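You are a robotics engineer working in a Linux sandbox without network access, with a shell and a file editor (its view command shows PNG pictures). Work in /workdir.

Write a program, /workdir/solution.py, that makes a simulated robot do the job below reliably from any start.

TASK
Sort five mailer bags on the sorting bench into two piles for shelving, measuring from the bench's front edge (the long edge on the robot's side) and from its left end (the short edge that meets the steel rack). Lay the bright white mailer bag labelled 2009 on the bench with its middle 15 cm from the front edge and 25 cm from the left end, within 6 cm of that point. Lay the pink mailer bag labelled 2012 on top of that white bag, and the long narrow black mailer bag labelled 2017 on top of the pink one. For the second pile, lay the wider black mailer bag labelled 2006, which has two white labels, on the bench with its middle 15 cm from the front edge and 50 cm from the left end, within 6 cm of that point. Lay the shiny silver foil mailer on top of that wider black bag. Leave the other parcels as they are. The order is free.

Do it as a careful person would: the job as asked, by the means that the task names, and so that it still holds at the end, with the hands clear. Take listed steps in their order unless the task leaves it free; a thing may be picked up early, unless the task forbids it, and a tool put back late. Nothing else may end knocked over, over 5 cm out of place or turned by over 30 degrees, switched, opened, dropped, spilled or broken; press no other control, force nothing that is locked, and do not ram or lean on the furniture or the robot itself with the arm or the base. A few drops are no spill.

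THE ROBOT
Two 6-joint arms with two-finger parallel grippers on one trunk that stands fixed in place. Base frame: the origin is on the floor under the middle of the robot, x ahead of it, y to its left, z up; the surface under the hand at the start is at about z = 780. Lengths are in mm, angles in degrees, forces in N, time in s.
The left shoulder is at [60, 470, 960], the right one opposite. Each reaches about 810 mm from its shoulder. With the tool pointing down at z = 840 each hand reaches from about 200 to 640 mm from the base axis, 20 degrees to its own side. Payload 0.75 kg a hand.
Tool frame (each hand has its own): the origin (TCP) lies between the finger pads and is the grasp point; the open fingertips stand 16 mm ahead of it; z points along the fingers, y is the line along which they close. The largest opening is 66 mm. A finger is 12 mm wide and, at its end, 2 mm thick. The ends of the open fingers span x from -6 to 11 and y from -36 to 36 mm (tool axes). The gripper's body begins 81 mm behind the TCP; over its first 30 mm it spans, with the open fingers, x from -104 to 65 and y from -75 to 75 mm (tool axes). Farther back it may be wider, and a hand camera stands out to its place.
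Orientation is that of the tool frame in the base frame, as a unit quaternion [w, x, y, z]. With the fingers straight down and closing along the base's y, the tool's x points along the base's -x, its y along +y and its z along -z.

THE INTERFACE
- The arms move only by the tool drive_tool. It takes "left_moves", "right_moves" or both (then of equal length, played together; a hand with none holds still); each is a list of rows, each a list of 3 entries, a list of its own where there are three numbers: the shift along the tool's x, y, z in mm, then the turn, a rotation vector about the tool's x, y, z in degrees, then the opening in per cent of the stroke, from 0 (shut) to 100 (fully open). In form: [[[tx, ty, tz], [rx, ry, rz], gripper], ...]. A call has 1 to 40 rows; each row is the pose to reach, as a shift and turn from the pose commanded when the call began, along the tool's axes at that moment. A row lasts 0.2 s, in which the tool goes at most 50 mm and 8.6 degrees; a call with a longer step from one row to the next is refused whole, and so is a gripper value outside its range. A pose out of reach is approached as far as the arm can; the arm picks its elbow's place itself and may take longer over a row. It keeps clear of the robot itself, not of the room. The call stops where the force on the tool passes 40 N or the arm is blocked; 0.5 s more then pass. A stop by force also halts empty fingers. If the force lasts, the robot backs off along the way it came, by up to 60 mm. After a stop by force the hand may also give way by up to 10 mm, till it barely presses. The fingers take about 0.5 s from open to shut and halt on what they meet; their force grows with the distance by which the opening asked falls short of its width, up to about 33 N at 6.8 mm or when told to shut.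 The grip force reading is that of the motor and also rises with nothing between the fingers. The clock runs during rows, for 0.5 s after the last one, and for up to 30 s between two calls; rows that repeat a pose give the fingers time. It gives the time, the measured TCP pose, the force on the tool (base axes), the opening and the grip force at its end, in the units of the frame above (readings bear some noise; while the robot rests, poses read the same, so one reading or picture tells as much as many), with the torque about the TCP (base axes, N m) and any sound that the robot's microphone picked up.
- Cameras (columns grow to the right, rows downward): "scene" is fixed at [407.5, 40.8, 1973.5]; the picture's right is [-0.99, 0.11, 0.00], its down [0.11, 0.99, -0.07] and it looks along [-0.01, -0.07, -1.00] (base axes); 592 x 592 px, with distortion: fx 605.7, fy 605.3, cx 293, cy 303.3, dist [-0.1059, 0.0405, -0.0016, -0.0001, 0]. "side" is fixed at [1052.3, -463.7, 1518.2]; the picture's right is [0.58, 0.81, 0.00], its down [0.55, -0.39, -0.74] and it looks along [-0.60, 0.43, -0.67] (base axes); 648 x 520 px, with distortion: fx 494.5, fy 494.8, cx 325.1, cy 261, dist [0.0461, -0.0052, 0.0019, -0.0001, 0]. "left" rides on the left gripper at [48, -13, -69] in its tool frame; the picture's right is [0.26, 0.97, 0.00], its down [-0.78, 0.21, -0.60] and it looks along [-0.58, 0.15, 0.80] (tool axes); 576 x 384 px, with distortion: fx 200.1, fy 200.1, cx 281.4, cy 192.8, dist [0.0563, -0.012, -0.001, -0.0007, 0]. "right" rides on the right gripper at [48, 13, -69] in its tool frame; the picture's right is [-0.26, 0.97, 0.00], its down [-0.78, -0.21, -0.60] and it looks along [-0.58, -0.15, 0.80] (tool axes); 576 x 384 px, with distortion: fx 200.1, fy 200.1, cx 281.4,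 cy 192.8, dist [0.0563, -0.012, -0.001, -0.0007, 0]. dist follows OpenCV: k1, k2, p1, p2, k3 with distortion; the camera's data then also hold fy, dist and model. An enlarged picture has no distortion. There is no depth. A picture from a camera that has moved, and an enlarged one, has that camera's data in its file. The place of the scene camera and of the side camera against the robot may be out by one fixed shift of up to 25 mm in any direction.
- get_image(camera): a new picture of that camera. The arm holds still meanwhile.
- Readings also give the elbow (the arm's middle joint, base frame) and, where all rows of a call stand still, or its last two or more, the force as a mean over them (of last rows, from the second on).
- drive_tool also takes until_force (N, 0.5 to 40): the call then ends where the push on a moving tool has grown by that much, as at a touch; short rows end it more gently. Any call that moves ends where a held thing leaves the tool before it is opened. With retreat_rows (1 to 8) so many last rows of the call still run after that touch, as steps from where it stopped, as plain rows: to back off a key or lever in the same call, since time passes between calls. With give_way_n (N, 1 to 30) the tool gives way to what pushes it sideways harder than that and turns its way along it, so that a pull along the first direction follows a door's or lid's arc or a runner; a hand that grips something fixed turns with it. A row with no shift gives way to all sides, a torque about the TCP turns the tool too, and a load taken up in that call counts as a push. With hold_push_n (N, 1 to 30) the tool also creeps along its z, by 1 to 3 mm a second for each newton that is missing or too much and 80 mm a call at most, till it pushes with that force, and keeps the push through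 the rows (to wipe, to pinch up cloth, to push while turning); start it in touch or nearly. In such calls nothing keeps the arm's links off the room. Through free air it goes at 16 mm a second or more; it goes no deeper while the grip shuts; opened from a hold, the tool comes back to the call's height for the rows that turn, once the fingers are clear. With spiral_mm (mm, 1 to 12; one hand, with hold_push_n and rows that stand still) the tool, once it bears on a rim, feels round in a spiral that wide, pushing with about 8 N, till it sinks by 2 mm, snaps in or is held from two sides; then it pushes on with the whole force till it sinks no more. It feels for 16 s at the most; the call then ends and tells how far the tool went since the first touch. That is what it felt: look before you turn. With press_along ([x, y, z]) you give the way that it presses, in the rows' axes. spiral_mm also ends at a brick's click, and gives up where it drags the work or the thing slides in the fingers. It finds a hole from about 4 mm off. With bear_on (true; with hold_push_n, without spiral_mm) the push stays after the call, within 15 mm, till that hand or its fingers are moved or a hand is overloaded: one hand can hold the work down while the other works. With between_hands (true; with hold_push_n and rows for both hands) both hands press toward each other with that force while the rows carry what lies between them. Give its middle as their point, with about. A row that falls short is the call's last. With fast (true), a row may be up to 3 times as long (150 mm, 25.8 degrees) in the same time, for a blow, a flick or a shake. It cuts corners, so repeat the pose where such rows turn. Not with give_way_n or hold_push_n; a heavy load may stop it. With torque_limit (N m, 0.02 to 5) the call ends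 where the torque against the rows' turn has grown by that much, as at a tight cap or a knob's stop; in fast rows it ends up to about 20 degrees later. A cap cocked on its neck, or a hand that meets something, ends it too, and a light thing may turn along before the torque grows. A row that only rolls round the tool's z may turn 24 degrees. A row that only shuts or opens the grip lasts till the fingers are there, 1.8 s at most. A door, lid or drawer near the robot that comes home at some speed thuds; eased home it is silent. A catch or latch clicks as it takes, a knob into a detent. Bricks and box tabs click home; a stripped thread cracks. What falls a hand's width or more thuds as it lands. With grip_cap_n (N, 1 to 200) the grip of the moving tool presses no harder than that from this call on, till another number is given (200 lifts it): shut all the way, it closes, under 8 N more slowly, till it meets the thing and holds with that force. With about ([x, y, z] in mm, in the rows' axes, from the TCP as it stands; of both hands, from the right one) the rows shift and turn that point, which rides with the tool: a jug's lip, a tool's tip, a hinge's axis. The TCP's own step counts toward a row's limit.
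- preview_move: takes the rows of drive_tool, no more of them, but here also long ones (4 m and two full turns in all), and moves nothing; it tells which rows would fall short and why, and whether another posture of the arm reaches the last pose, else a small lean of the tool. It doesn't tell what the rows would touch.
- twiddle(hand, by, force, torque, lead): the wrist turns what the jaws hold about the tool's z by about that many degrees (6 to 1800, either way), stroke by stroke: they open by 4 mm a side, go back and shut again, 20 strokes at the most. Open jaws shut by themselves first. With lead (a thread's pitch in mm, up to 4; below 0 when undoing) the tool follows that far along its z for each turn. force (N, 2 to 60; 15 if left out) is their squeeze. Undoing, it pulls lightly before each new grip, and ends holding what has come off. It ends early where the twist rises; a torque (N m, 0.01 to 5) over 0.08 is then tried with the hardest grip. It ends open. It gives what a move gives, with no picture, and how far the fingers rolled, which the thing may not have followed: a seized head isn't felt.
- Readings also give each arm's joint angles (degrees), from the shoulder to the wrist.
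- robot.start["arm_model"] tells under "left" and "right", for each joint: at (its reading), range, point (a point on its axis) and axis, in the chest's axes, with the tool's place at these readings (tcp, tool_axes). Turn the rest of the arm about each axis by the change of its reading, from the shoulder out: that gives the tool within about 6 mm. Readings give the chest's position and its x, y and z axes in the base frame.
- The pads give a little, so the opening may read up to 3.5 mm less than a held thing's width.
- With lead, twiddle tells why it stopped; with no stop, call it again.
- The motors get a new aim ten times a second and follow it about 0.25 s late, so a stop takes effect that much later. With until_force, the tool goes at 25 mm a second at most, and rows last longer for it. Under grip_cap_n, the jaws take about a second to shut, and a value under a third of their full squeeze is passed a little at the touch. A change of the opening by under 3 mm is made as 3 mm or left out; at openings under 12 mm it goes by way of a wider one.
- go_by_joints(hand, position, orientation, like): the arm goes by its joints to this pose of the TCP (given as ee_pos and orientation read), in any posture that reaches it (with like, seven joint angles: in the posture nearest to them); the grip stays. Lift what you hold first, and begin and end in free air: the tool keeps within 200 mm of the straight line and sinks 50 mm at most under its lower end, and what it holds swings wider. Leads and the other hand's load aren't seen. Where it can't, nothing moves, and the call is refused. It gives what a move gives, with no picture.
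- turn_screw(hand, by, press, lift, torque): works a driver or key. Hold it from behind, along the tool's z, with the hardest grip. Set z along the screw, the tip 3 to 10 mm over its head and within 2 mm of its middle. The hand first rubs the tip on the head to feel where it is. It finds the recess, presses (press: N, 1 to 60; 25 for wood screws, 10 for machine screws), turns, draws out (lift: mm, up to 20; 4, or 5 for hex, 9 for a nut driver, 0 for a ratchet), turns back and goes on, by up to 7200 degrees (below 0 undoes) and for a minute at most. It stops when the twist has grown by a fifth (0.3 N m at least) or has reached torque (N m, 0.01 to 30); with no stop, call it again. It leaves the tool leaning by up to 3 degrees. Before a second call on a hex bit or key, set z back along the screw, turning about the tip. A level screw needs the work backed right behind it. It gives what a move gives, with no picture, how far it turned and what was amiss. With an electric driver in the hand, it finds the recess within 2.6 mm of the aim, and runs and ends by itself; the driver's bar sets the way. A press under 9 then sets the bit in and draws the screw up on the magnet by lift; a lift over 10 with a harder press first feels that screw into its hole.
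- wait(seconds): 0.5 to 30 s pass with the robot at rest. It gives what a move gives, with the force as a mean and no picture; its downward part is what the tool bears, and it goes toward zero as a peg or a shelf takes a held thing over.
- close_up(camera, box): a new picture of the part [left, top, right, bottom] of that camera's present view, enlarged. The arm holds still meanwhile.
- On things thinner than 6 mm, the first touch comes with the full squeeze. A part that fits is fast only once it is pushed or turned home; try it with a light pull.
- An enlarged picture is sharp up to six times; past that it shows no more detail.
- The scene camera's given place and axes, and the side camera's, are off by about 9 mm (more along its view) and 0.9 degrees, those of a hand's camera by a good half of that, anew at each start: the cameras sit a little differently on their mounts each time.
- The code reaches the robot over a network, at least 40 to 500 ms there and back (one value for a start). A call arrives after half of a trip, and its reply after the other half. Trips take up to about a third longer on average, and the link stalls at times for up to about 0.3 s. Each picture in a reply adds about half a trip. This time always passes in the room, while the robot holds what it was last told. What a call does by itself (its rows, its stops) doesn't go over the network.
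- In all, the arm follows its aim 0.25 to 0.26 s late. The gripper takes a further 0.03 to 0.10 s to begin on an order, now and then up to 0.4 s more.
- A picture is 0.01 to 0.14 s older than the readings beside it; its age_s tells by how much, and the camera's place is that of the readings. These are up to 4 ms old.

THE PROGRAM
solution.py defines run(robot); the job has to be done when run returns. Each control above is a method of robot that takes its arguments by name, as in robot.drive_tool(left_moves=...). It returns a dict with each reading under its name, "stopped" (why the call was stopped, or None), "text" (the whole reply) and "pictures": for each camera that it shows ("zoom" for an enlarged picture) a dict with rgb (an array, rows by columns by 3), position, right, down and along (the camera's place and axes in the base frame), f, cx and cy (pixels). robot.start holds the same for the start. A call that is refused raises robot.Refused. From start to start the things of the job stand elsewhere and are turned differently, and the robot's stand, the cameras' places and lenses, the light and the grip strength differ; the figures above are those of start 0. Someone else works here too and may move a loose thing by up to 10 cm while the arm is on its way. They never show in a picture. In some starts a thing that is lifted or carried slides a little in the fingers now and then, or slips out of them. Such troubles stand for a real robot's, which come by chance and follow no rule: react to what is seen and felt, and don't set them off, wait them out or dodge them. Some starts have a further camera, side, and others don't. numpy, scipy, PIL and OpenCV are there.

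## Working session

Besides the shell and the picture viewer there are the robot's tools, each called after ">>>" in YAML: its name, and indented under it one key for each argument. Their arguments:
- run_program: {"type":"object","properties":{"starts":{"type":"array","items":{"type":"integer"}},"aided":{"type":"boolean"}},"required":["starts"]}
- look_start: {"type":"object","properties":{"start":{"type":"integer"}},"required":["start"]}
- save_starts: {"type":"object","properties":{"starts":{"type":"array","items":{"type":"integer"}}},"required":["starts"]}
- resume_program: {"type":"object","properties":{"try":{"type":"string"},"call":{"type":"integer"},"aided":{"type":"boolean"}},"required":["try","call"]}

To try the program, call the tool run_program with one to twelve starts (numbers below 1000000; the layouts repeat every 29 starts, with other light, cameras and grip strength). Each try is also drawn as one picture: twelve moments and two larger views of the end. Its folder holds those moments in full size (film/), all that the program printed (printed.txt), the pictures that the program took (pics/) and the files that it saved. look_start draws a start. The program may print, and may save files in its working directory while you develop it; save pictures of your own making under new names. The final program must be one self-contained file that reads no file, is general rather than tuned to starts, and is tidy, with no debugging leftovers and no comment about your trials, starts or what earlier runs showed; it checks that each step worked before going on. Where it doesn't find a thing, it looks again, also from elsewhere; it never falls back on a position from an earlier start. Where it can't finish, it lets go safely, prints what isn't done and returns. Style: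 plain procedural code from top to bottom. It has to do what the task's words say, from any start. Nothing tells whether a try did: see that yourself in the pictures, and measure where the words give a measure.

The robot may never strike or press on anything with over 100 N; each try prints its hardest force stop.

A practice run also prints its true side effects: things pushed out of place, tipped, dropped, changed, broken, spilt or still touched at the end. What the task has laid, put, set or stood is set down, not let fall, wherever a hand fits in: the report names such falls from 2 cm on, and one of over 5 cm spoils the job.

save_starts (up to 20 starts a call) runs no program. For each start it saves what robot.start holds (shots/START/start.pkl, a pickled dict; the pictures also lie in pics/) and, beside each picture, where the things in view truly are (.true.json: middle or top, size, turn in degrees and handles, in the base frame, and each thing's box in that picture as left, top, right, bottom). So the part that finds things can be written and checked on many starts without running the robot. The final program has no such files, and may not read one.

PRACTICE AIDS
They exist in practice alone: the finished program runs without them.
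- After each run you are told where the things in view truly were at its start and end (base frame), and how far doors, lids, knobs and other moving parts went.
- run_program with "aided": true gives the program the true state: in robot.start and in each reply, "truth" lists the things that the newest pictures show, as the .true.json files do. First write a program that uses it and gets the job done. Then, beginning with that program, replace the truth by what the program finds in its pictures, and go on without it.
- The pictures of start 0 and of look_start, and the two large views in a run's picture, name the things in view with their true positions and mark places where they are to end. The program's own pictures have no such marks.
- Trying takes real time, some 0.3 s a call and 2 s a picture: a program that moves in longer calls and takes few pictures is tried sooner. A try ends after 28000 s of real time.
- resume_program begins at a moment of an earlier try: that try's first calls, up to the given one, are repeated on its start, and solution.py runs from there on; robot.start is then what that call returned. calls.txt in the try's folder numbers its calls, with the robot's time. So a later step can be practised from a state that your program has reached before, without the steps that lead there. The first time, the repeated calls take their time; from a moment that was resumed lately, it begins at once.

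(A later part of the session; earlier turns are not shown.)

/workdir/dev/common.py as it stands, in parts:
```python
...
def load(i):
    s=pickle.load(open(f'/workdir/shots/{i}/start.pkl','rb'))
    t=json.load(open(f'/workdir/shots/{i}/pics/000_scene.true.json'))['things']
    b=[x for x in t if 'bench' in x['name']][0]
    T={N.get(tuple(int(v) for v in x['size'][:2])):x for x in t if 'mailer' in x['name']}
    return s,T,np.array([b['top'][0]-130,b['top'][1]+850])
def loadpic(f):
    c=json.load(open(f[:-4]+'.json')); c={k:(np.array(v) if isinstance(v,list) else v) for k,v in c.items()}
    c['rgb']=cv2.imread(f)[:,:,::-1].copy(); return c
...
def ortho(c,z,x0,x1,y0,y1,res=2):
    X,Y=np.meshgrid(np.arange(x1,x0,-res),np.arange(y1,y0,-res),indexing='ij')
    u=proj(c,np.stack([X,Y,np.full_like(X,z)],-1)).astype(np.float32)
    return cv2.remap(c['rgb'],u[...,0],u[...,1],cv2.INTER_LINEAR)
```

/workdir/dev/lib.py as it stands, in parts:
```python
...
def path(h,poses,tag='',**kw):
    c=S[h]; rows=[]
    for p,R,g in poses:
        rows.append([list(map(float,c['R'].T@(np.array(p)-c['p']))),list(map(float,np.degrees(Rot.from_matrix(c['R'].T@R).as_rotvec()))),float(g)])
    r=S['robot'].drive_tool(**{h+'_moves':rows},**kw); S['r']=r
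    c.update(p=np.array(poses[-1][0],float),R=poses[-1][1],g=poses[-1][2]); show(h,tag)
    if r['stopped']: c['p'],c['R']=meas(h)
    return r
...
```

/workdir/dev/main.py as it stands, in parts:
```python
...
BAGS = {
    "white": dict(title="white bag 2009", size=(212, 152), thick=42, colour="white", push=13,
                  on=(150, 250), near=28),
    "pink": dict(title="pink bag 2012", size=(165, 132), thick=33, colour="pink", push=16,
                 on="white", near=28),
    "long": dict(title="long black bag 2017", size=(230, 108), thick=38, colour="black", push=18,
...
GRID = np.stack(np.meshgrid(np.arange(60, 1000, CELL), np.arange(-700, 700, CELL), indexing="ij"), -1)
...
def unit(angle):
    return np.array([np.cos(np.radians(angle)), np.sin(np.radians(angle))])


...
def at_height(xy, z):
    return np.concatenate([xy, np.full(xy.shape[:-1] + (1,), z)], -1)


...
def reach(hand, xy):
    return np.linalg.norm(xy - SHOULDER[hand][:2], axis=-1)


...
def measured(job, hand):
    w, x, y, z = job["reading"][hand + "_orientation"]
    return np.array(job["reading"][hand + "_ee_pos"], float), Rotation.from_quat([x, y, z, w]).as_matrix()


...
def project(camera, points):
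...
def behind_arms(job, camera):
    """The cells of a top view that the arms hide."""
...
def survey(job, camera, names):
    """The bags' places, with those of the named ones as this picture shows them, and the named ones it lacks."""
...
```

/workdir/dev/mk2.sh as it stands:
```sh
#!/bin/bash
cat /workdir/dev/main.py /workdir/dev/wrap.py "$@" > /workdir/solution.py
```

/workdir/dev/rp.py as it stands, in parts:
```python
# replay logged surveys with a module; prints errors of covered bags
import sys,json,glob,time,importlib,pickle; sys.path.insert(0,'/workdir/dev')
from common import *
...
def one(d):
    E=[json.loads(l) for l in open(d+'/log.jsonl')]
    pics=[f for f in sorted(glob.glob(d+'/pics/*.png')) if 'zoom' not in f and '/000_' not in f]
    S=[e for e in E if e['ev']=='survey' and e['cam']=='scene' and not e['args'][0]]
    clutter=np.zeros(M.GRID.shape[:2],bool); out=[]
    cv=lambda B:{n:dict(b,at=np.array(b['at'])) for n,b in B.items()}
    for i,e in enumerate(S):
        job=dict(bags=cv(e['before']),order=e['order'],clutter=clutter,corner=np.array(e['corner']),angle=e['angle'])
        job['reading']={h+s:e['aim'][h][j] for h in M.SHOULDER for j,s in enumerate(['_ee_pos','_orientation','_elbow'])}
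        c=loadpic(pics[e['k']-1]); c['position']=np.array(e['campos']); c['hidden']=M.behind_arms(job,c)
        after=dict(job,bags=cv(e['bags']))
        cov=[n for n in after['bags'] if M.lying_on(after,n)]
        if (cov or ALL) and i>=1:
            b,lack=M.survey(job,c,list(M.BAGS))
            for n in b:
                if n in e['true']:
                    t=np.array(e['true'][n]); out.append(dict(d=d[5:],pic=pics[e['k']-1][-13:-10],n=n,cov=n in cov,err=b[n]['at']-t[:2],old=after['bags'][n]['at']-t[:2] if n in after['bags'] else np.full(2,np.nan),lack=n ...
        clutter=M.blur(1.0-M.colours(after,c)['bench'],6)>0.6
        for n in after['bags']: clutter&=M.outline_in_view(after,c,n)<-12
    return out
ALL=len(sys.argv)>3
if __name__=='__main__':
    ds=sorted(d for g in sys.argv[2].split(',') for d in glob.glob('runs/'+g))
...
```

>>> run_program:
  starts: [0,1,2,4,5,9,10,12,13,14,16,17]
  aided: true

```text
start 0: the program ran to its end; ended at 665 s after 326 calls; force stops 0; side effects: none; picture: runs/023_start0/film.png
truly, at the start (base frame, mm): mailer bag middle [625.0, 263.0, 807.0], turned 90.0 degrees; sorting bench front top [365.0, -450.0, 780.0], turned -90.0 degrees; mailer bag middle [618.0, 68.0, 800.0], turned -90.0 degrees; mailer bag middle [665.0, -131.0, 805.0], turned -179.0 degrees; mailer bag middle [379.0, -301.0, 803.0], turned 0.0 degrees; foil mailer middle [599.0, -306.0, 799.0], turned -10.0 degrees; parcel box middle [740.0, 680.0, 1179.0], turned -92.0 degrees
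truly, at the end (base frame, mm): mailer bag middle [378.0, 149.0, 796.0]; sorting bench front top [365.0, -450.0, 780.0], turned -90.0 degrees; mailer bag middle [337.0, 137.0, 819.0]; mailer bag middle [347.0, 154.0, 856.0]; mailer bag middle [390.0, -104.0, 795.0]; foil mailer middle [396.0, -100.0, 832.0]; parcel box middle [610.0, -615.0, 810.0], turned -94.0 degrees; parcel box middle [600.0, -475.0, 815.0], turned -84.0 degrees
truly, parts that move: flat kitchen scale tare button slides from 0 (shut) to 2 (open) mm: -0 at the start, -0 to -0 on the way, -0 at the end
Both piles are laid.
[pink] <side> <side> whL whL ! whL <side> whL whL <side> whL loR ! foR foR foR foR ! foR foR <side> piL ! loR ! loR loL wiR foR | real 2010 wh 7/z16 pi 43/z39 lo 20/z76 wi 6/z15 fo 7/z52

start 1: the program ran to its end; ended at 952 s after 469 calls; force stops 4, the hardest at 47 N; side effects: mailer bag was let fall 4 cm into its place; picture: runs/023_start1/film.png
truly, at the start (base frame, mm): mailer bag middle [622.0, 178.0, 807.0], turned -90.0 degrees; sorting bench front top [365.0, -550.0, 780.0], turned -90.0 degrees; mailer bag middle [635.0, -69.0, 800.0], turned -98.0 degrees; mailer bag middle [683.0, -242.0, 805.0], turned 1.0 degrees; mailer bag middle [379.0, -401.0, 803.0], turned 0.0 degrees; foil mailer middle [601.0, -390.0, 799.0], turned 0.0 degrees; parcel box middle [600.0, -575.0, 815.0], turned -84.0 degrees; parcel box middle [740.0, 580.0, 1179.0], turned -92.0 degrees
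truly, at the end (base frame, mm): mailer bag middle [396.0, 52.0, 796.0]; sorting bench front top [365.0, -550.0, 780.0], turned -90.0 degrees; mailer bag middle [388.0, 45.0, 838.0]; mailer bag middle [685.0, -241.0, 794.0]; mailer bag middle [329.0, -451.0, 795.0]; foil mailer middle [612.0, -269.0, 818.0]; parcel box middle [600.0, -575.0, 815.0], turned -84.0 degrees; parcel box middle [610.0, -715.0, 810.0], turned -94.0 degrees
truly, parts that move: flat kitchen scale tare button slides from 0 (shut) to 2 (open) mm: -0 at the start, -0 to -0 on the way, -0 at the end
Not done: long black bag 2017 is not in place; wide black bag 2006 is not in place; foil mailer is not in place.
[long] <left> whL piR foR <left> wiR ! <left> wiR ! <left> wiR ! <left> wiR wiR ! wiR <left> loR? <left> loR F <left> wiR <left> foR? <left> foR <left> foR <left> foR ! <left> foR ! <left> foR ! <left> foR? <left> foR ! <left> wiR F <left> wiR F <left> wiR F <left> wiR <left> | real 2226 wh 11/z16 pi 11/z58 lo 412/z14 wi 257/z15 fo 336/z38

start 2: the program ran to its end; ended at 453 s after 181 calls; force stops 4, the hardest at 40 N; side effects: envelope was pushed out of place; picture: runs/023_start2/film.png
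truly, at the start (base frame, mm): mailer bag middle [580.0, 355.0, 807.0], turned 93.0 degrees; sorting bench front top [315.0, -400.0, 780.0], turned -90.0 degrees; mailer bag middle [568.0, 118.0, 800.0], turned -90.0 degrees; mailer bag middle [553.0, -57.0, 805.0], turned -175.0 degrees; mailer bag middle [329.0, -251.0, 803.0], turned 0.0 degrees; foil mailer middle [585.0, -238.0, 799.0], turned -174.0 degrees; parcel box middle [690.0, 730.0, 1179.0], turned -92.0 degrees
truly, at the end (base frame, mm): mailer bag middle [596.0, 339.0, 795.0]; sorting bench front top [315.0, -400.0, 780.0], turned -90.0 degrees; mailer bag middle [568.0, 118.0, 800.0], turned -90.0 degrees; mailer bag middle [553.0, -57.0, 805.0], turned -175.0 degrees; mailer bag middle [344.0, -51.0, 795.0]; foil mailer middle [353.0, -43.0, 831.0]; parcel box middle [560.0, -565.0, 810.0], turned -94.0 degrees; parcel box middle [550.0, -425.0, 815.0], turned -84.0 degrees
truly, parts that move: flat kitchen scale tare button slides from 0 (shut) to 2 (open) mm: -0 at the start, -0 to -0 on the way, -0 at the end
Not done: white bag 2009 is not in place; pink bag 2012 is not in place; long black bag 2017 is not in place.
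[white] whL F F whL whL ! whL F whL stopped in r whL ! whL stopped in r F whL ! whL wiR foR | real 1138 wh 296/z15 pi 223/z20 lo 176/z25 wi 9/z15 fo 12/z51

start 4: the program ran to its end; ended at 368 s after 169 calls; force stops 0; side effects: none; picture: runs/023_start4/film.png
truly, at the start (base frame, mm): mailer bag middle [622.0, 278.0, 807.0], turned -90.0 degrees; sorting bench front top [365.0, -450.0, 780.0], turned -90.0 degrees; mailer bag middle [610.0, 75.0, 800.0], turned -90.0 degrees; mailer bag middle [616.0, -124.0, 805.0], turned 0.0 degrees; mailer bag middle [411.0, -315.0, 803.0], turned 180.0 degrees; foil mailer middle [629.0, -270.0, 799.0], turned 177.0 degrees; parcel box middle [600.0, -475.0, 815.0], turned -84.0 degrees; parcel box middle [740.0, 680.0, 1179.0], turned -92.0 degrees
truly, at the end (base frame, mm): mailer bag middle [379.0, 149.0, 796.0]; sorting bench front top [365.0, -450.0, 780.0], turned -90.0 degrees; mailer bag middle [385.0, 158.0, 831.0]; mailer bag middle [390.0, 162.0, 861.0]; mailer bag middle [395.0, -103.0, 795.0]; foil mailer middle [407.0, -112.0, 833.0]; parcel box middle [610.0, -615.0, 810.0], turned -94.0 degrees; parcel box middle [604.0, -475.0, 815.0], turned -82.0 degrees
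truly, parts that move: flat kitchen scale tare button slides from 0 (shut) to 2 (open) mm: -0 at the start, -0 to -0 on the way, -0 at the end
Both piles are laid.
[foil] <left> <right> <left> <right> whL <left> <right> piL <left> <right> loR? <left> foR loR loL wiR foR | real 973 wh 6/z16 pi 11/z51 lo 6/z81 wi 10/z15 fo 15/z53

start 5: the program ran to its end; ended at 270 s after 125 calls; force stops 0; side effects: none; picture: runs/023_start5/film.png
truly, at the start (base frame, mm): mailer bag middle [620.0, 258.0, 807.0], turned -85.0 degrees; sorting bench front top [365.0, -450.0, 780.0], turned -90.0 degrees; mailer bag middle [613.0, 42.0, 800.0], turned 0.0 degrees; mailer bag middle [616.0, -124.0, 805.0], turned 0.0 degrees; mailer bag middle [370.0, -307.0, 803.0], turned 89.0 degrees; foil mailer middle [601.0, -290.0, 799.0], turned 0.0 degrees; parcel box middle [740.0, 680.0, 1179.0], turned -92.0 degrees
truly, at the end (base frame, mm): mailer bag middle [391.0, 149.0, 796.0]; sorting bench front top [365.0, -450.0, 780.0], turned -90.0 degrees; mailer bag middle [395.0, 137.0, 832.0]; mailer bag middle [397.0, 149.0, 863.0]; mailer bag middle [387.0, -89.0, 795.0]; foil mailer middle [399.0, -78.0, 830.0]; parcel box middle [610.0, -615.0, 810.0], turned -94.0 degrees; parcel box middle [600.0, -475.0, 815.0], turned -84.0 degrees
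truly, parts that move: flat kitchen scale tare button slides from 0 (shut) to 2 (open) mm: -0 at the start, -0 to -0 on the way, -0 at the end
Both piles are laid.
[wide] <side> <side> whL <side> piL <side> loR <side> loL <side> wiR? <side> wiR foR | real 756 wh 6/z16 pi 13/z52 lo 12/z83 wi 11/z15 fo 16/z50

start 9: the program ran to its end; ended at 267 s after 111 calls; force stops 0; side effects: none; picture: runs/023_start9/film.png
truly, at the start (base frame, mm): mailer bag middle [621.0, 269.0, 807.0], turned -87.0 degrees; sorting bench front top [365.0, -450.0, 780.0], turned -90.0 degrees; mailer bag middle [620.0, 44.0, 800.0], turned 90.0 degrees; mailer bag middle [616.0, -124.0, 805.0], turned 0.0 degrees; mailer bag middle [379.0, -301.0, 803.0], turned 0.0 degrees; foil mailer middle [620.0, -288.0, 799.0], turned 159.0 degrees; parcel box middle [600.0, -475.0, 815.0], turned -84.0 degrees; parcel box middle [740.0, 680.0, 1179.0], turned -92.0 degrees
truly, at the end (base frame, mm): mailer bag middle [375.0, 148.0, 795.0]; sorting bench front top [365.0, -450.0, 780.0], turned -90.0 degrees; mailer bag middle [374.0, 160.0, 834.0]; mailer bag middle [361.0, 140.0, 865.0]; mailer bag middle [395.0, -105.0, 796.0]; foil mailer middle [400.0, -97.0, 831.0]; parcel box middle [610.0, -615.0, 810.0], turned -94.0 degrees; parcel box middle [600.0, -475.0, 815.0], turned -84.0 degrees
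truly, parts that move: flat kitchen scale tare button slides from 0 (shut) to 2 (open) mm: -0 at the start, -0 to -0 on the way, -0 at the end
Both piles are laid.
[end] <side> <side> whL piL loR loL wiR foR | real 752 wh 10/z15 pi 12/z54 lo 24/z85 wi 11/z16 fo 9/z51

start 10: the program ran to its end; ended at 21 s after 13 calls; force stops 0; side effects: none; picture: runs/023_start10/film.png
truly, at the start (base frame, mm): mailer bag middle [622.0, 278.0, 807.0], turned -90.0 degrees; sorting bench front top [365.0, -450.0, 780.0], turned -90.0 degrees; mailer bag middle [618.0, 68.0, 800.0], turned -90.0 degrees; mailer bag middle [616.0, -124.0, 805.0], turned 0.0 degrees; mailer bag middle [379.0, -265.0, 803.0], turned 4.0 degrees; foil mailer middle [601.0, -290.0, 799.0], turned 0.0 degrees; parcel box middle [600.0, -475.0, 815.0], turned -84.0 degrees; parcel box middle [740.0, 680.0, 1179.0], turned -92.0 degrees
truly, at the end (base frame, mm): mailer bag middle [622.0, 278.0, 807.0], turned -90.0 degrees; sorting bench front top [365.0, -450.0, 780.0], turned -90.0 degrees; mailer bag middle [618.0, 68.0, 800.0], turned -90.0 degrees; mailer bag middle [616.0, -124.0, 805.0], turned 0.0 degrees; mailer bag middle [379.0, -265.0, 803.0], turned 4.0 degrees; foil mailer middle [601.0, -290.0, 799.0], turned 0.0 degrees; parcel box middle [610.0, -615.0, 810.0], turned -94.0 degrees; parcel box middle [600.0, -475.0, 815.0], turned -84.0 degrees
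Not done: the bench's edges were not found, so no bag was moved.
[end] <left> <right> | real 34 wh 269/z27 pi 210/z20 lo 192/z25 wi 165/z23 fo 223/z19

start 12: the program ran to its end; ended at 270 s after 131 calls; force stops 0; side effects: none; picture: runs/023_start12/film.png
truly, at the start (base frame, mm): mailer bag middle [616.0, 297.0, 807.0], turned 87.0 degrees; sorting bench front top [365.0, -450.0, 780.0], turned -90.0 degrees; mailer bag middle [618.0, 68.0, 800.0], turned -90.0 degrees; mailer bag middle [561.0, -108.0, 805.0], turned -176.0 degrees; mailer bag middle [379.0, -301.0, 803.0], turned 0.0 degrees; foil mailer middle [601.0, -290.0, 799.0], turned 0.0 degrees; parcel box middle [740.0, 680.0, 1179.0], turned -92.0 degrees
truly, at the end (base frame, mm): mailer bag middle [412.0, 134.0, 796.0]; sorting bench front top [365.0, -450.0, 780.0], turned -90.0 degrees; mailer bag middle [410.0, 139.0, 833.0]; mailer bag middle [418.0, 143.0, 863.0]; mailer bag middle [380.0, -98.0, 796.0]; foil mailer middle [376.0, -89.0, 832.0]; parcel box middle [610.0, -615.0, 810.0], turned -94.0 degrees; parcel box middle [600.0, -475.0, 815.0], turned -84.0 degrees
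truly, parts that move: flat kitchen scale tare button slides from 0 (shut) to 2 (open) mm: -0 at the start, -0 to -0 on the way, -0 at the end
Both piles are laid.
[white] <left> <left> whL piL loR loL wiR wiR foR | real 741 wh 31/z16 pi 5/z53 lo 9/z83 wi 5/z16 fo 10/z52

start 13: the program ran to its end; ended at 543 s after 208 calls; force stops 2, the hardest at 40 N; side effects: none; picture: runs/023_start13/film.png
truly, at the start (base frame, mm): mailer bag middle [622.0, 278.0, 807.0], turned -90.0 degrees; sorting bench front top [365.0, -450.0, 780.0], turned -90.0 degrees; mailer bag middle [608.0, 76.0, 800.0], turned 87.0 degrees; mailer bag middle [613.0, -140.0, 805.0], turned 175.0 degrees; mailer bag middle [379.0, -301.0, 803.0], turned 0.0 degrees; foil mailer middle [601.0, -290.0, 799.0], turned 0.0 degrees; parcel box middle [740.0, 680.0, 1179.0], turned -92.0 degrees
truly, at the end (base frame, mm): mailer bag middle [381.0, 155.0, 796.0]; sorting bench front top [365.0, -450.0, 780.0], turned -90.0 degrees; mailer bag middle [385.0, 140.0, 837.0]; mailer bag middle [386.0, 140.0, 867.0]; mailer bag middle [370.0, -84.0, 793.0]; foil mailer middle [365.0, -89.0, 828.0]; parcel box middle [610.0, -615.0, 810.0], turned -94.0 degrees; parcel box middle [600.0, -475.0, 815.0], turned -84.0 degrees
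truly, parts that move: flat kitchen scale tare button slides from 0 (shut) to 2 (open) mm: -0 at the start, -0 to -0 on the way, -0 at the end
Both piles are laid.
[wide] <left> <left> whL? <left> whL <left> piL <left> loR <left> loL <left> F wiR <left> wiR? <left> F wiR <left> <right> wiR? <left> wiR foR | real 1368 wh 6/z16 pi 16/z57 lo 1/z87 wi 22/z13 fo 7/z48

start 14: the program ran to its end; ended at 818 s after 371 calls; force stops 1, the hardest at 56 N; side effects: mailer is still touched; mailer bag was let fall 5 cm into its place; picture: runs/023_start14/film.png
truly, at the start (base frame, mm): mailer bag middle [553.0, 329.0, 807.0], turned -81.0 degrees; sorting bench front top [315.0, -400.0, 780.0], turned -90.0 degrees; mailer bag middle [577.0, 117.0, 800.0], turned 83.0 degrees; mailer bag middle [552.0, -59.0, 805.0], turned 6.0 degrees; mailer bag middle [329.0, -251.0, 803.0], turned 0.0 degrees; foil mailer middle [551.0, -240.0, 799.0], turned 0.0 degrees; parcel box middle [550.0, -425.0, 815.0], turned -84.0 degrees
truly, at the end (base frame, mm): mailer bag middle [549.0, 49.0, 795.0]; sorting bench front top [315.0, -400.0, 780.0], turned -90.0 degrees; mailer bag middle [549.0, 211.0, 795.0]; mailer bag middle [223.0, 396.0, 807.0]; mailer bag middle [355.0, -65.0, 795.0]; foil mailer middle [369.0, -75.0, 830.0]; parcel box middle [560.0, -565.0, 810.0], turned -94.0 degrees; parcel box middle [550.0, -425.0, 815.0], turned -84.0 degrees
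Not done: white bag 2009 is not in place; pink bag 2012 is not in place; long black bag 2017 is not in place.
[foil] <side> <side> whL <side> piL <side> loR <side> loL <side> wiR wiR <side> loL <side> piL <side> whL whL <side> whL whL ! whL <side> piL <side> piL <side> wiR whL loL loL ! loL <side> <left> F foL? <side> foR | real 2625 wh 262/z15 pi 162/z15 lo 375/z27 wi 25/z15 fo 17/z50

start 16: the program ran to its end; ended at 269 s after 111 calls; force stops 0; side effects: none; picture: runs/023_start16/film.png
truly, at the start (base frame, mm): mailer bag middle [572.0, 278.0, 807.0], turned -90.0 degrees; sorting bench front top [315.0, -450.0, 780.0], turned -90.0 degrees; mailer bag middle [568.0, 68.0, 800.0], turned -90.0 degrees; mailer bag middle [583.0, -126.0, 805.0], turned -172.0 degrees; mailer bag middle [329.0, -301.0, 803.0], turned 0.0 degrees; foil mailer middle [562.0, -282.0, 799.0], turned 1.0 degrees; parcel box middle [690.0, 680.0, 1179.0], turned -92.0 degrees
truly, at the end (base frame, mm): mailer bag middle [341.0, 141.0, 797.0]; sorting bench front top [315.0, -450.0, 780.0], turned -90.0 degrees; mailer bag middle [568.0, 68.0, 800.0], turned -90.0 degrees; mailer bag middle [583.0, -126.0, 805.0], turned -172.0 degrees; mailer bag middle [344.0, -94.0, 796.0]; foil mailer middle [315.0, -98.0, 829.0]; parcel box middle [560.0, -615.0, 810.0], turned -94.0 degrees; parcel box middle [550.0, -475.0, 815.0], turned -84.0 degrees
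truly, parts that move: flat kitchen scale tare button slides from 0 (shut) to 2 (open) mm: -0 at the start, -0 to -0 on the way, -0 at the end
Not done: pink bag 2012 is not in place; long black bag 2017 is not in place.
[pink] <left> <left> whL ! whL ! whL wiR foR | real 672 wh 11/z17 pi 238/z20 lo 195/z25 wi 11/z16 fo 29/z49

start 17: the program ran to its end; ended at 290 s after 132 calls; force stops 0; side effects: none; picture: runs/023_start17/film.png
truly, at the start (base frame, mm): mailer bag middle [622.0, 301.0, 807.0], turned -91.0 degrees; sorting bench front top [365.0, -450.0, 780.0], turned -90.0 degrees; mailer bag middle [618.0, 68.0, 800.0], turned -90.0 degrees; mailer bag middle [640.0, -113.0, 805.0], turned -177.0 degrees; mailer bag middle [379.0, -301.0, 803.0], turned 0.0 degrees; foil mailer middle [601.0, -290.0, 799.0], turned 0.0 degrees; parcel box middle [740.0, 680.0, 1179.0], turned -92.0 degrees
truly, at the end (base frame, mm): mailer bag middle [392.0, 145.0, 796.0]; sorting bench front top [365.0, -450.0, 780.0], turned -90.0 degrees; mailer bag middle [398.0, 156.0, 835.0]; mailer bag middle [389.0, 147.0, 868.0]; mailer bag middle [380.0, -106.0, 796.0]; foil mailer middle [378.0, -101.0, 831.0]; parcel box middle [610.0, -615.0, 810.0], turned -94.0 degrees; parcel box middle [600.0, -475.0, 815.0], turned -84.0 degrees
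truly, parts that move: flat kitchen scale tare button slides from 0 (shut) to 2 (open) mm: -0 at the start, -0 to -0 on the way, -0 at the end
Both piles are laid.
[long] <side> <side> whL <side> piL? <side> piL <side> loR? <side> loR loL wiR foR | real 807 wh 9/z16 pi 13/z55 lo 13/z88 wi 8/z16 fo 5/z51
```

```bash
cd /workdir && cat > dev/sv.py <<'E'
import sys,json,numpy as np
d=sys.argv[1]; mx=int(sys.argv[2]); a=int(sys.argv[3]) if len(sys.argv)>3 else 0
R=lambda v:','.join(f'{x:.0f}' for x in v)
k=0
for l in open(d+'/log.jsonl'):
    e=json.loads(l)
    if e['ev']=='bench': o=f"bench {e['cam']} {R(np.array(e['corner'])-e['c0']) if e['corner'] else None} a{e['angle']} q{e['q']:.2f}"
    elif e['ev']=='plan': o=f"  > {e['name']} {e['hand']} to {R(e['goal'])}"
    elif e['ev']=='trouble': o='  ! '+e['why'][:50]
    elif e['ev']=='survey':
        names=e['args'][0] or list(e['true'])
        o=f"{e['n']} {e['cam']} "
        for n in names:
            if n in e['doubt']: o+=f"{n[:2]}? "
            elif n in e['bags']:
                er=np.array(e['bags'][n]['at'])-e['true'][n][:2]
                if np.linalg.norm(er)>18 or e['cam']!='scene': o+=f"{n[:2]} {R(e['bags'][n]['at'])} e{R(er)} s{e['bags'][n]['shown']:.1f}| "
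    else: continue
    k+=1
    if k>a: print(o)
    if k>=mx: break
E
for s in 0 1 2 16; do echo == $s; python3 dev/sv.py runs/023_start$s 16; done; echo == 10;  python3 dev/sv.py runs/023_start10 8; echo == 9;  python3 dev/sv.py runs/023_start9 8
```

```text
== 0
bench scene -3,6 a0.5 q0.67
6 scene pi? 
7 side wh 627,257 e2,-6 s1.0| lo 666,-136 e1,-5 s1.0| wi 381,-304 e2,-3 s1.0| fo 603,-310 e4,-4 s1.0| 
7 side pi 621,77 e3,9 s1.0| 
bench scene 6,-5 a0.5 q0.59
23 scene pi? 
24 side wh 630,257 e5,-6 s1.0| lo 666,-136 e1,-5 s1.0| wi 381,-304 e2,-3 s1.0| fo 603,-310 e4,-4 s1.0| 
24 side pi 627,65 e9,-3 s1.0| 
  > white left to 393,146
27 scene 
38 scene pi 420,140 e-198,72 s0.0| 
  > white left to 630,209
43 scene 
  ! stopped in row 9 (left hand): the held thing left 
54 scene pi 405,143 e-213,75 s0.0| 
  > white left to 591,179
== 1
bench scene -14,2 a1.5 q0.71
6 scene wh 609,191 e-13,13 s1.0| lo? 
10 left wh 621,152 e-1,-26 s1.0| pi 726,-64 e91,5 s0.1| wi 375,-409 e-4,-8 s0.0| fo 633,-460 e32,-70 s0.2| 
10 left lo 666,-211 e-17,31 s0.9| 
bench scene -13,-4 a1.5 q0.66
26 scene lo 612,-385 e-71,-143 s0.1| 
  > white left to 379,50
29 scene 
40 scene lo 612,-385 e-71,-143 s0.1| 
  > pink right to 384,53
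44 scene 
55 scene lo 612,-385 e-71,-143 s0.1| 
  > foil right to 606,-250
61 scene 
72 scene lo 411,-406 e-274,-165 s0.1| fo? 
76 left wh 399,11 e3,-41 s0.1| pi 386,18 e-2,-27 s0.7| wi 382,-390 e3,11 s0.0| lo 411,-406 e-274,-165 s0.0| 
== 2
bench scene -3,9 a0.0 q0.36
6 scene wh 771,149 e191,-206 s1.0| 
bench scene 4,13 a0.0 q0.34
22 scene wh 777,152 e197,-203 s1.0| 
  > white left to 534,281
25 scene wh 774,155 e194,-200 s0.7| 
  ! stopped in row 1 (left hand): the force on the too
37 scene wh 777,164 e197,-191 s1.0| 
  > white left to 534,281
  ! stopped in row 2 (left hand): the force on the too
41 scene wh 777,164 e197,-191 s0.7| 
52 scene wh 783,173 e203,-182 s1.0| 
  > white left to 534,281
55 scene wh 780,173 e200,-182 s0.6| 
  ! stopped in row 8 (left hand): the held thing left 
66 scene wh 789,185 e209,-170 s1.0| 
== 16
bench scene -14,-2 a-0.5 q0.61
6 scene pi? lo 564,-139 e-19,-13 s1.0| wi 306,-310 e-23,-9 s1.0| fo 543,-295 e-19,-13 s1.0| 
10 left wh 573,281 e1,3 s0.9| lo 603,-124 e20,2 s0.9| wi 306,-310 e-23,-9 s0.0| fo 591,-280 e29,2 s1.0| 
10 left pi 543,56 e-25,-12 s0.9| 
bench scene 11,-5 a-0.5 q0.61
26 scene pi? 
30 left wh 576,281 e4,3 s1.0| lo 603,-124 e20,2 s0.9| wi 342,-298 e13,3 s0.0| fo 591,-280 e29,2 s1.0| 
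30 left pi 567,53 e-1,-15 s0.8| 
  > white left to 344,144
33 scene wh 591,257 e16,-22 s0.0| 
  ! stopped in row 11 (left hand): the held thing left
44 scene pi 618,254 e50,186 s0.0| 
  > white left to 344,144
49 scene 
  ! stopped in row 18 (left hand): the held thing left
60 scene pi 789,368 e221,300 s0.0| 
== 10
bench scene 11,-179 a1.5 q0.23
bench left 116,-104 a10.0 q0.11
bench right 214,-146 a-11.5 q0.16
== 9
bench scene 7,-184 a-1.0 q0.24
bench side 0,5 a0.5 q0.63
7 scene 
bench scene 15,-178 a-1.0 q0.24
23 side wh 627,284 e6,15 s1.0| pi 624,44 e4,0 s1.0| lo 624,-115 e8,9 s1.0| wi 381,-301 e2,0 s1.0| fo 630,-286 e10,2 s1.0| 
bench side -3,-1 a0.5 q0.64
24 scene 
  > white left to 384,150
```

```bash
cd /workdir && python3 dev/sv.py runs/023_start14 24 12; echo ...;  python3 dev/sv.py runs/023_start14 200 | tail -22; python3 dev/lg.py runs/023_start14 318 345 d | cut -c1-160; python3 - <<'E'
import sys; sys.path.insert(0,'dev')
from common import *
s,T,c=load(0)
print([j['range'] for j in s['arm_model']['left']['joints']] if 'joints' in s['arm_model']['left'] else s['arm_model']['left'])
E
```

```text
39 side fo 558,-250 e7,-10 s1.0| 
  > pink left to 342,185
43 scene 
54 scene fo? 
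55 side wh 345,206 e10,14 s0.4| pi 339,186 e5,-3 s1.0| lo 567,-52 e15,7 s1.0| wi 339,-250 e10,1 s1.0| 
55 side fo 558,-244 e7,-4 s1.0| 
  > long right to 414,-1
59 scene 
70 scene fo? 
71 side wh 345,206 e10,14 s0.4| pi 339,186 e5,-3 s1.0| lo 417,8 e11,8 s1.0| wi 339,-250 e10,1 s1.0| 
71 side fo 561,-244 e10,-4 s1.0| 
  > long left to 337,184
...
304 scene lo 351,324 e18,-12 s0.0| 
315 scene fo 288,359 e-264,619 s0.0| 
  > long left to 202,396
318 scene 
  ! stopped in row 8 (left hand): the held thing left 
329 scene fo 294,353 e-258,613 s0.0| 
  > long left to 219,385
332 scene 
343 scene lo? fo? 
344 side wh 561,53 e12,4 s1.0| pi 564,218 e15,7 s1.0| wi 363,-64 e8,1 s1.0| fo 567,-262 e15,-2 s1.0| 
344 side lo? 
348 left wh 549,56 e0,7 s0.8| pi 549,227 e0,16 s1.0| wi 351,-55 e-4,10 s0.4| fo 558,-244 e6,16 s1.0| 
348 left lo 675,-190 e454,-586 s0.9| 
  > foil left to 360,-67
  ! stopped in row 2 (left hand): the force on the too
352 scene fo 258,359 e-294,619 s0.0| 
356 scene lo? fo? 
357 side wh 561,53 e12,4 s1.0| pi 564,218 e15,7 s1.0| wi 363,-64 e8,1 s1.0| 
357 side lo 768,-358 e546,-754 s0.0| fo 561,-271 e9,-11 s1.0| 
  > foil right to 360,-67
360 scene fo 561,-298 e7,-39 s0.0| 
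371 scene lo 819,-451 e596,-847 s0.2| 
     319 t699.6 l rows19 g0 p274,354,907 F-2,-0,1 op0.0 j32,70,-130 bag 284,351,797 stopped in row 8 (left hand): the held thing left the tool; the comman
     320 t700.7 l rows1 g60 p274,354,907 F-2,-1,0 op40.0 j32,70,-130 bag 284,352,797 
     321 t702.0 l rows3 g60 p275,360,927 F-2,-2,-9 op40.0 j31,76,-128 bag 284,352,797 
     322 t703.9 l rows1 g100 p276,360,928 F1,-1,0 op65.9 j31,76,-128 bag 284,352,797 
     323 t704.9 l rows2 g100 p278,365,945 F-0,-1,-10 op65.9 j30,80,-126 bag 284,352,797 
     324 t706.0 l rows1 g45 p280,366,946 F-1,-2,-11 op29.9 j30,80,-126 bag 284,352,797 
     325 t707.5 l rows1 g100 p280,366,946 F2,-0,0 op65.9 j30,80,-126 bag 284,352,797 
     326 t708.7 l rows3 g100 p285,374,983 F-1,-2,-10 op65.9 j29,87,-124 bag 284,352,797 
     327 t714.2 l rows24 g100 p248,636,1017 F-8,-10,-7 op65.9 j1,82,-1 bag 284,352,797 
     330 t726.4 l rows28 g100 p298,342,912 F2,-2,7 op65.9 j16,62,-109 bag 284,352,797 
     331 t728.1 l rows5 g100 p299,342,829 F3,-2,8 op65.9 j21,44,-117 bag 284,352,797 
     333 t733.5 l rows19 g0 p231,378,811 F1,-2,21 op1.1 j25,37,-126 bag 229,374,810 
     334 t735.4 l rows1 g60 p232,377,812 F2,1,3 op38.9 j26,37,-126 bag 223,379,811 
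     335 t736.7 l rows3 g60 p224,384,831 F-1,-2,-13 op40.0 j21,44,-123 bag 222,386,810 
     336 t738.6 l rows1 g100 p225,385,831 F3,-2,-2 op65.5 j21,44,-123 bag 216,396,809 
     337 t739.6 l rows2 g100 p224,386,850 F-1,-1,-11 op65.9 j19,50,-120 bag 218,396,808 
     338 t740.7 l rows1 g45 p225,386,851 F-0,1,-11 op29.9 j19,50,-120 bag 217,396,808 
     339 t742.6 l rows1 g100 p225,387,851 F1,-2,-1 op65.9 j19,50,-120 bag 217,396,808 
     340 t743.8 l rows3 g100 p228,390,890 F-0,-2,-11 op65.9 j16,60,-118 bag 217,396,808 
     341 t749.9 l rows27 g100 p248,636,1005 F-7,-9,-8 op65.9 j0,80,-0 bag 218,396,808 
     345 t760.8 l rows13 g100 p352,131,1164 F-13,18,-18 op65.9 j-8,114,49 bag 220,396,808 
{'at': [-39.3, 2.69, 0.0, 83.52, -0.05, 96.02, -39.33], 'range': [[-175.0, 175.0], [-104.0, 70.0], [0.0, 0.0], [2.0, 178.0], [-175.0, 175.0], [-105.0, 126.0], [-175.0, 175.0]], 'point': [[60.0, 470.0, -48.0], [60.0, 470.0, 0.0], [60.0, 470.0, 0.0], [116.9, 516.6, 296.9], [271.4, 643.0, 310.1], [348.6, 706.2, 316.7], [345.4, 703.7, 212.0]], 'axis': [[0.0, 0.0, -1.0], [-0.6333, 0.7739, 0.0], [0.0, 0.0, 0.0], [-0.6333, 0.7739, 0.0], [-0.7722, -0.632, -0.066], [-0.6334, 0.7738, 0.0009], [0.0307, 0.024, 0.9992]], 'slides': [False, False, False, False, False, False, False], 'tcp': [342.5, 701.4, 117.1], 'tool_axes': [[-0.9996, 0.0001, 0.0299], [-0.0006, 0.9997, -0.024], [-0.0299, -0.024, -0.9993]]}
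```

View /workdir/runs/023_start14/film.png

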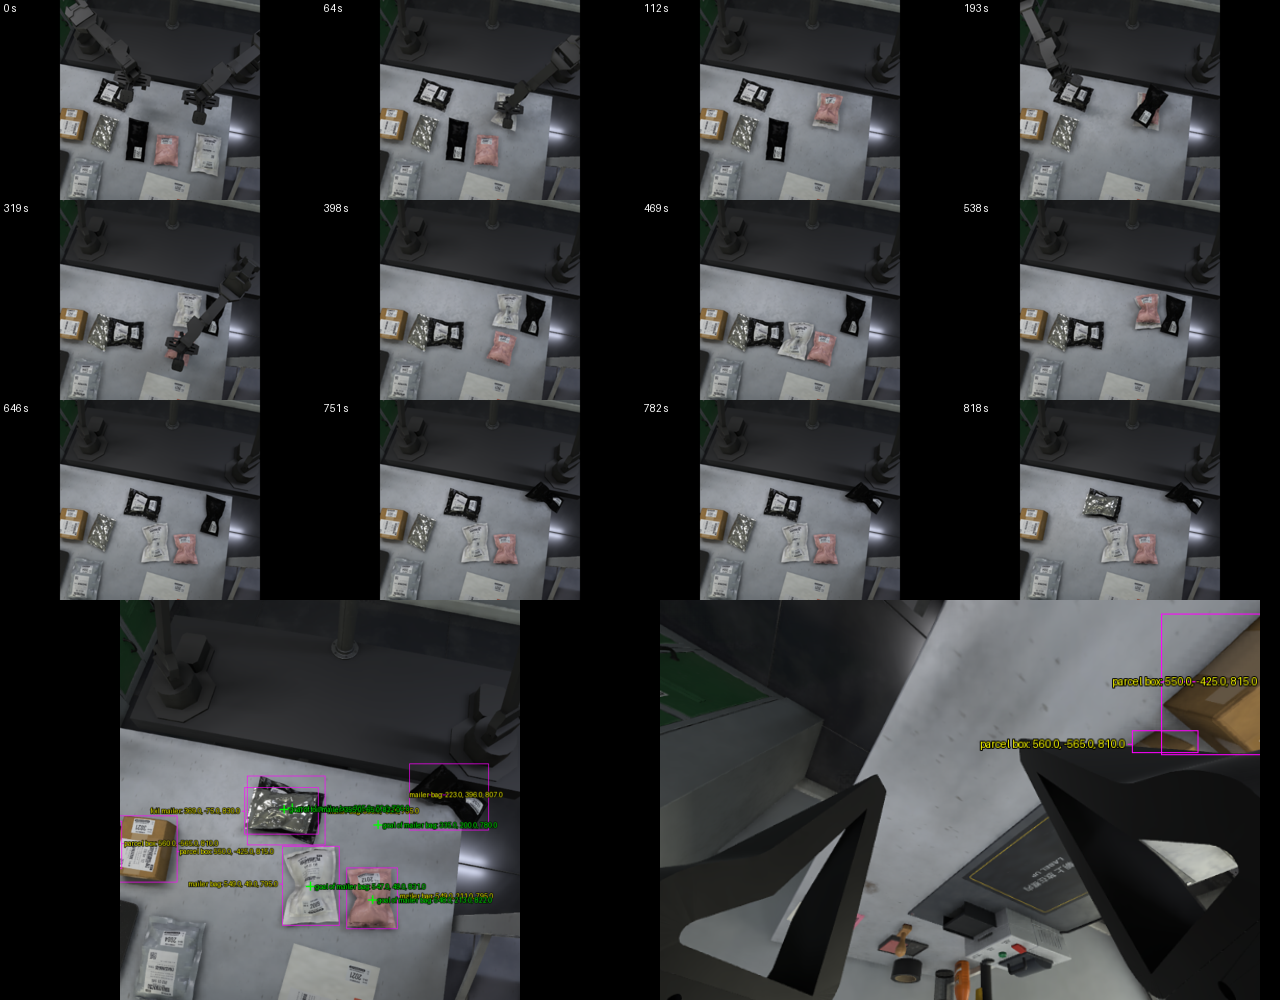

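```bash
cd /workdir && cat > dev/sc.py <<'E'
# first-sight scores of true fits, and of the best false fit with the bag painted out
import sys,json,glob,re,pickle; sys.path.insert(0,'/workdir/dev')
from common import *
from multiprocessing import Pool
cv2.setNumThreads(1)
src=open('dev/main.py').read()
src=re.sub(r'(    shown = visible\[outline > 0\].mean\(\)\n)',r'\1    LAST[name]=(float(score),float(shown),GRID[cell],float(prior[cell]))\n',src)
import types; M=types.ModuleType('M'); M.LAST={}; exec(src,M.__dict__)
def one(d):
    E=[json.loads(l) for l in open(d+'/log.jsonl')]
    pics=[f for f in sorted(glob.glob(d+'/pics/*.png')) if 'zoom' not in f and '/000_' not in f]
    S=[e for e in E if e['ev']=='survey']
    if not S or 'k' not in S[0] or S[0]['before']: return []
    e=S[0]; job=dict(bags={},order=list(M.BAGS),clutter=np.zeros(M.GRID.shape[:2],bool),corner=np.array(e['corner']),angle=e['angle'])
    job['reading']={h+s:e['aim'][h][j] for h in M.SHOULDER for j,s in enumerate(['_ee_pos','_orientation','_elbow'])}
    c=loadpic(pics[e['k']-1]); c['hidden']=M.behind_arms(job,c)
    B,lack=M.survey(job,c,list(M.BAGS)); L=dict(M.LAST); out=[]
    for n in M.BAGS:
        if n not in B: out.append((d,n,None)); continue
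        b=B[n]; s=np.array(M.BAGS[n]['size'])/2+22
        P=np.array([b['at']+i*s[0]*M.unit(b['angle'])+j*s[1]*M.unit(b['angle']+90) for i,j in((1,1),(1,-1),(-1,-1),(-1,1))])
        rgb=c['rgb'].copy(); ref=M.project(c,M.at_height(job['corner']+np.array([[x,y] for x in (30,60,300) for y in range(-600,-50,40)],float),780.0)).astype(int)
        col=np.median(rgb[ref[:,1].clip(0,rgb.shape[0]-1),ref[:,0].clip(0,rgb.shape[1]-1)],0)
        cv2.fillConvexPoly(rgb,M.project(c,M.at_height(P,796.0)).astype(np.int32),col.tolist())
        j2=dict(job,bags={k:v for k,v in B.items() if k!=n},order=[n]+[k for k in M.BAGS if k!=n]); M.survey(j2,dict(c,rgb=rgb),[n])
        out.append((d,n,L[n],M.LAST[n],np.linalg.norm(b['at']-e['true'][n][:2])))
    return out
if __name__=='__main__':
    ds=sorted(d for g in sys.argv[1].split(',') for d in glob.glob('runs/'+g))
    with Pool(2) as p: R=sum(p.map(one,ds,1),[])
    pickle.dump(R,open('dev/sc.pkl','wb'))
    for n in M.BAGS:
        r=[x for x in R if x[1]==n and x[2]]
        print(n,len(r),'lack',sum(x[1]==n and not x[2] for x in R),'err',max(x[4] for x in r).round(),'true score',(100*np.percentile([x[2][0] for x in r],[0,5,50])).round(),'shown',round(min(x[2][1] for x in r),2),
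              'false score',(100*np.percentile([x[3][0] for x in r],[50,90,100])).round(),'with prior',(100*np.percentile([x[3][0]+x[3][3] for x in r],[50,90,100])).round(),'true w prior',round(100*min(x[2][0]+x[2][3] for x in r)))
E
time python3 dev/sc.py '016_*,017_*,018_*,021_*,023_*'
python3 - <<'E'
import json,glob,numpy as np
n=l=0
for d in glob.glob('/workdir/runs/01[5-8]_*')+glob.glob('/workdir/runs/021_*'):
    for x in open(d+'/log.jsonl'):
        e=json.loads(x)
        if e['ev']=='survey' and e['args'][0] and e.get('cam')=='scene':
            n+=1
            if e['doubt']: l+=1; nm=e['doubt'][0]; print(d[-14:],e['n'],nm,np.round(np.array(e['bags'][nm]['at'])-e['true'][nm][:2]))
print(n,l)
E
```

```text
white 45 lack 0 err 40.0 true score [62. 63. 71.] shown 1.0 false score [15. 61. 69.] with prior [15. 60. 67.] true w prior 62
pink 45 lack 0 err 34.0 true score [70. 70. 73.] shown 1.0 false score [-0.  0.  1.] with prior [-0.  0.  1.] true w prior 70
long 45 lack 0 err 30.0 true score [74. 74. 79.] shown 1.0 false score [33. 43. 55.] with prior [33. 43. 55.] true w prior 74
wide 45 lack 0 err 37.0 true score [53. 53. 62.] shown 1.0 false score [20. 60. 67.] with prior [ 3. 31. 38.] true w prior 53
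foil 45 lack 0 err 34.0 true score [69. 69. 75.] shown 1.0 false score [11. 18. 20.] with prior [11. 18. 20.] true w prior 69
255 0
real	2m10.039s
user	4m3.308s
sys	0m7.584s
```

```bash
cd /workdir && python3 - <<'E'
import pickle,numpy as np
R=pickle.load(open('dev/sc.pkl','rb'))
for n in ('white','wide','long'):
    r=sorted((x[2][0]+x[2][3]-x[3][0]-x[3][3],x[0][5:],x[2][0],x[3][0],x[3][3],x[3][2]) for x in R if x[1]==n)
    for x in r[:8 if n=='white' else 3]: print(n,f'{x[0]:.2f} {x[1]} true {x[2]:.2f} false {x[3]:.2f} prior {x[4]:.2f}',x[5])
E
cat > dev/full.py <<'E'
import sys; sys.path.insert(0,'/workdir/dev')
from common import *
import glob
ims=[]
for d in sys.argv[1:]:
    f=sorted(glob.glob(f'runs/{d}/pics/*_scene.png'))[2]
    ims.append(ortho(loadpic(f),796,150,1000,-500,520,2.0))
cv2.imwrite('/workdir/dev/z.png',np.hstack(ims)[:,:,::-1])
E
```

```text
white 0.08 017_start7 true 0.71 false 0.63 prior -0.00 [762. 134.]
white 0.08 021_start7 true 0.71 false 0.63 prior -0.00 [762. 134.]
white 0.09 016_start101 true 0.73 false 0.63 prior -0.00 [762. 131.]
white 0.11 016_start147 true 0.78 false 0.69 prior -0.02 [777. 158.]
white 0.11 017_start147 true 0.78 false 0.69 prior -0.02 [777. 158.]
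white 0.16 023_start14 true 0.71 false 0.55 prior -0.00 [768. 143.]
white 0.17 023_start2 true 0.73 false 0.58 prior -0.01 [771. 146.]
white 0.17 017_start14 true 0.71 false 0.55 prior -0.00 [768. 143.]
wide 0.26 017_start7 true 0.64 false 0.38 prior -0.00 [765. 137.]
wide 0.26 021_start7 true 0.64 false 0.38 prior -0.00 [765. 137.]
wide 0.27 023_start2 true 0.58 false 0.31 prior -0.00 [780. 170.]
long 0.23 021_start3 true 0.78 false 0.55 prior -0.00 [ 834. -568.]
long 0.31 017_start18 true 0.80 false 0.50 prior -0.00 [ 816. -460.]
long 0.31 021_start18 true 0.80 false 0.50 prior -0.00 [ 816. -460.]
```

```bash
cd /workdir && python3 dev/full.py 021_start7 017_start147 023_start2; python3 - <<'E'
import sys; sys.path.insert(0,'/workdir/dev')
from common import *
import main as M
o=[]
for i in range(29):
    s,T,c=load(i); w=np.array(T['white']['centre'][:2]); o.append((i,int(w[0]-c[0]),int(c[1]-w[1]),int(M.reach('left',w)),max(int(t['centre'][0]-c[0]) for t in T.values())))
print(o)
E
```

```text
[(0, 390, 137, 601, 430), (1, 387, 122, 633, 448), (2, 395, 95, 532, 400), (3, 387, 122, 593, 398), (4, 387, 122, 593, 394), (5, 385, 142, 598, 385), (6, 363, 111, 567, 442), (7, 377, 108, 518, 395), (8, 357, 91, 555, 408), (9, 386, 131, 595, 386), (10, 387, 122, 593, 387), (11, 387, 115, 591, 445), (12, 381, 103, 582, 383), (13, 387, 122, 593, 387), (14, 368, 121, 512, 392), (15, 387, 122, 593, 416), (16, 387, 122, 546, 398), (17, 387, 99, 586, 405), (18, 378, 131, 525, 403), (19, 383, 77, 577, 415), (20, 406, 79, 599, 406), (21, 382, 96, 581, 393), (22, 381, 152, 598, 412), (23, 387, 122, 593, 393), (24, 391, 83, 526, 407), (25, 380, 138, 592, 383), (26, 368, 106, 570, 399), (27, 387, 122, 593, 387), (28, 387, 122, 579, 398)]
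```

View /workdir/dev/z.png

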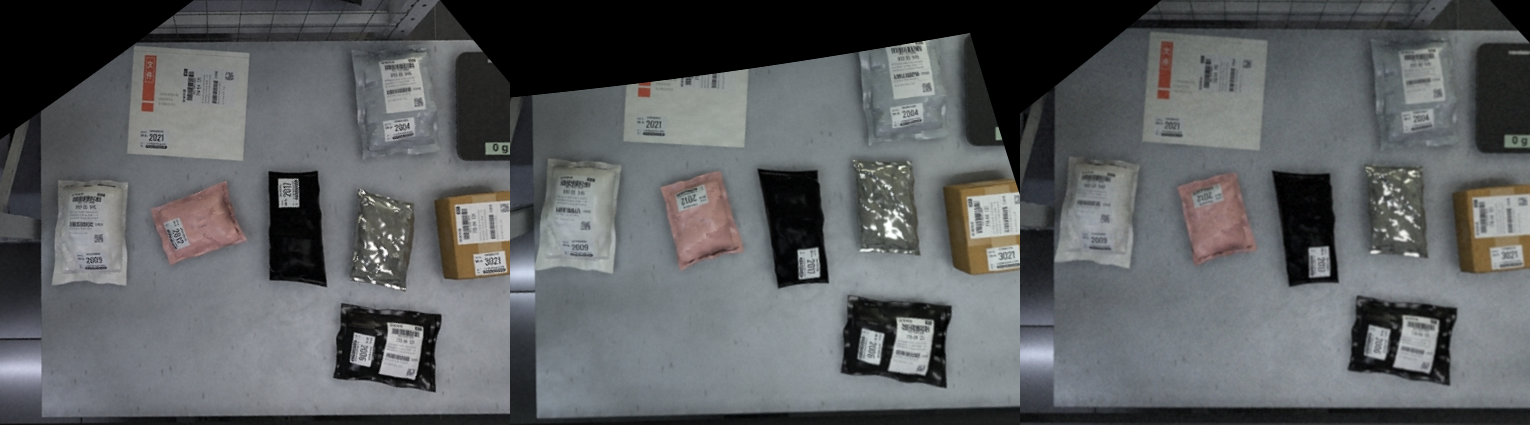

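```bash
cd /workdir && python3 - <<'E'
import sys,glob; sys.path.insert(0,'/workdir/dev')
from common import *
ims=[]
for h in ('left','right'):
    f=sorted(glob.glob(f'runs/023_start10/pics/*_{h}.png'))[1]; c=loadpic(f)
    o=ortho(c,780,100,1000,-650,650,2.35); ims.append(np.vstack([c['rgb'],cv2.resize(o,(576,384))]))
cv2.imwrite('dev/z.png',np.hstack(ims)[:,:,::-1])
E
python3 dev/lg.py runs/023_start10 0 20 d | cut -c1-120
```

```text
     1 t2.1 l rows7 g100 p252,640,1019 F10,8,5 op65.9 j-0,82,-0  
     3 t5.7 r rows11 g100 p249,-636,1017 F-7,7,-4 op65.9 j1,82,-0  
     6 t10.3 l rows13 g100 p351,131,1163 F-14,16,-17 op65.9 j-8,113,50  
     8 t13.7 l rows13 g100 p247,635,1015 F-7,-8,-5 op65.9 j0,82,0  
     10 t17.5 r rows10 g100 p350,-263,1164 F-8,-7,-12 op65.9 j-6,102,38  
     12 t20.3 r rows10 g100 p250,-638,1019 F-2,2,2 op65.9 j0,82,0  
```

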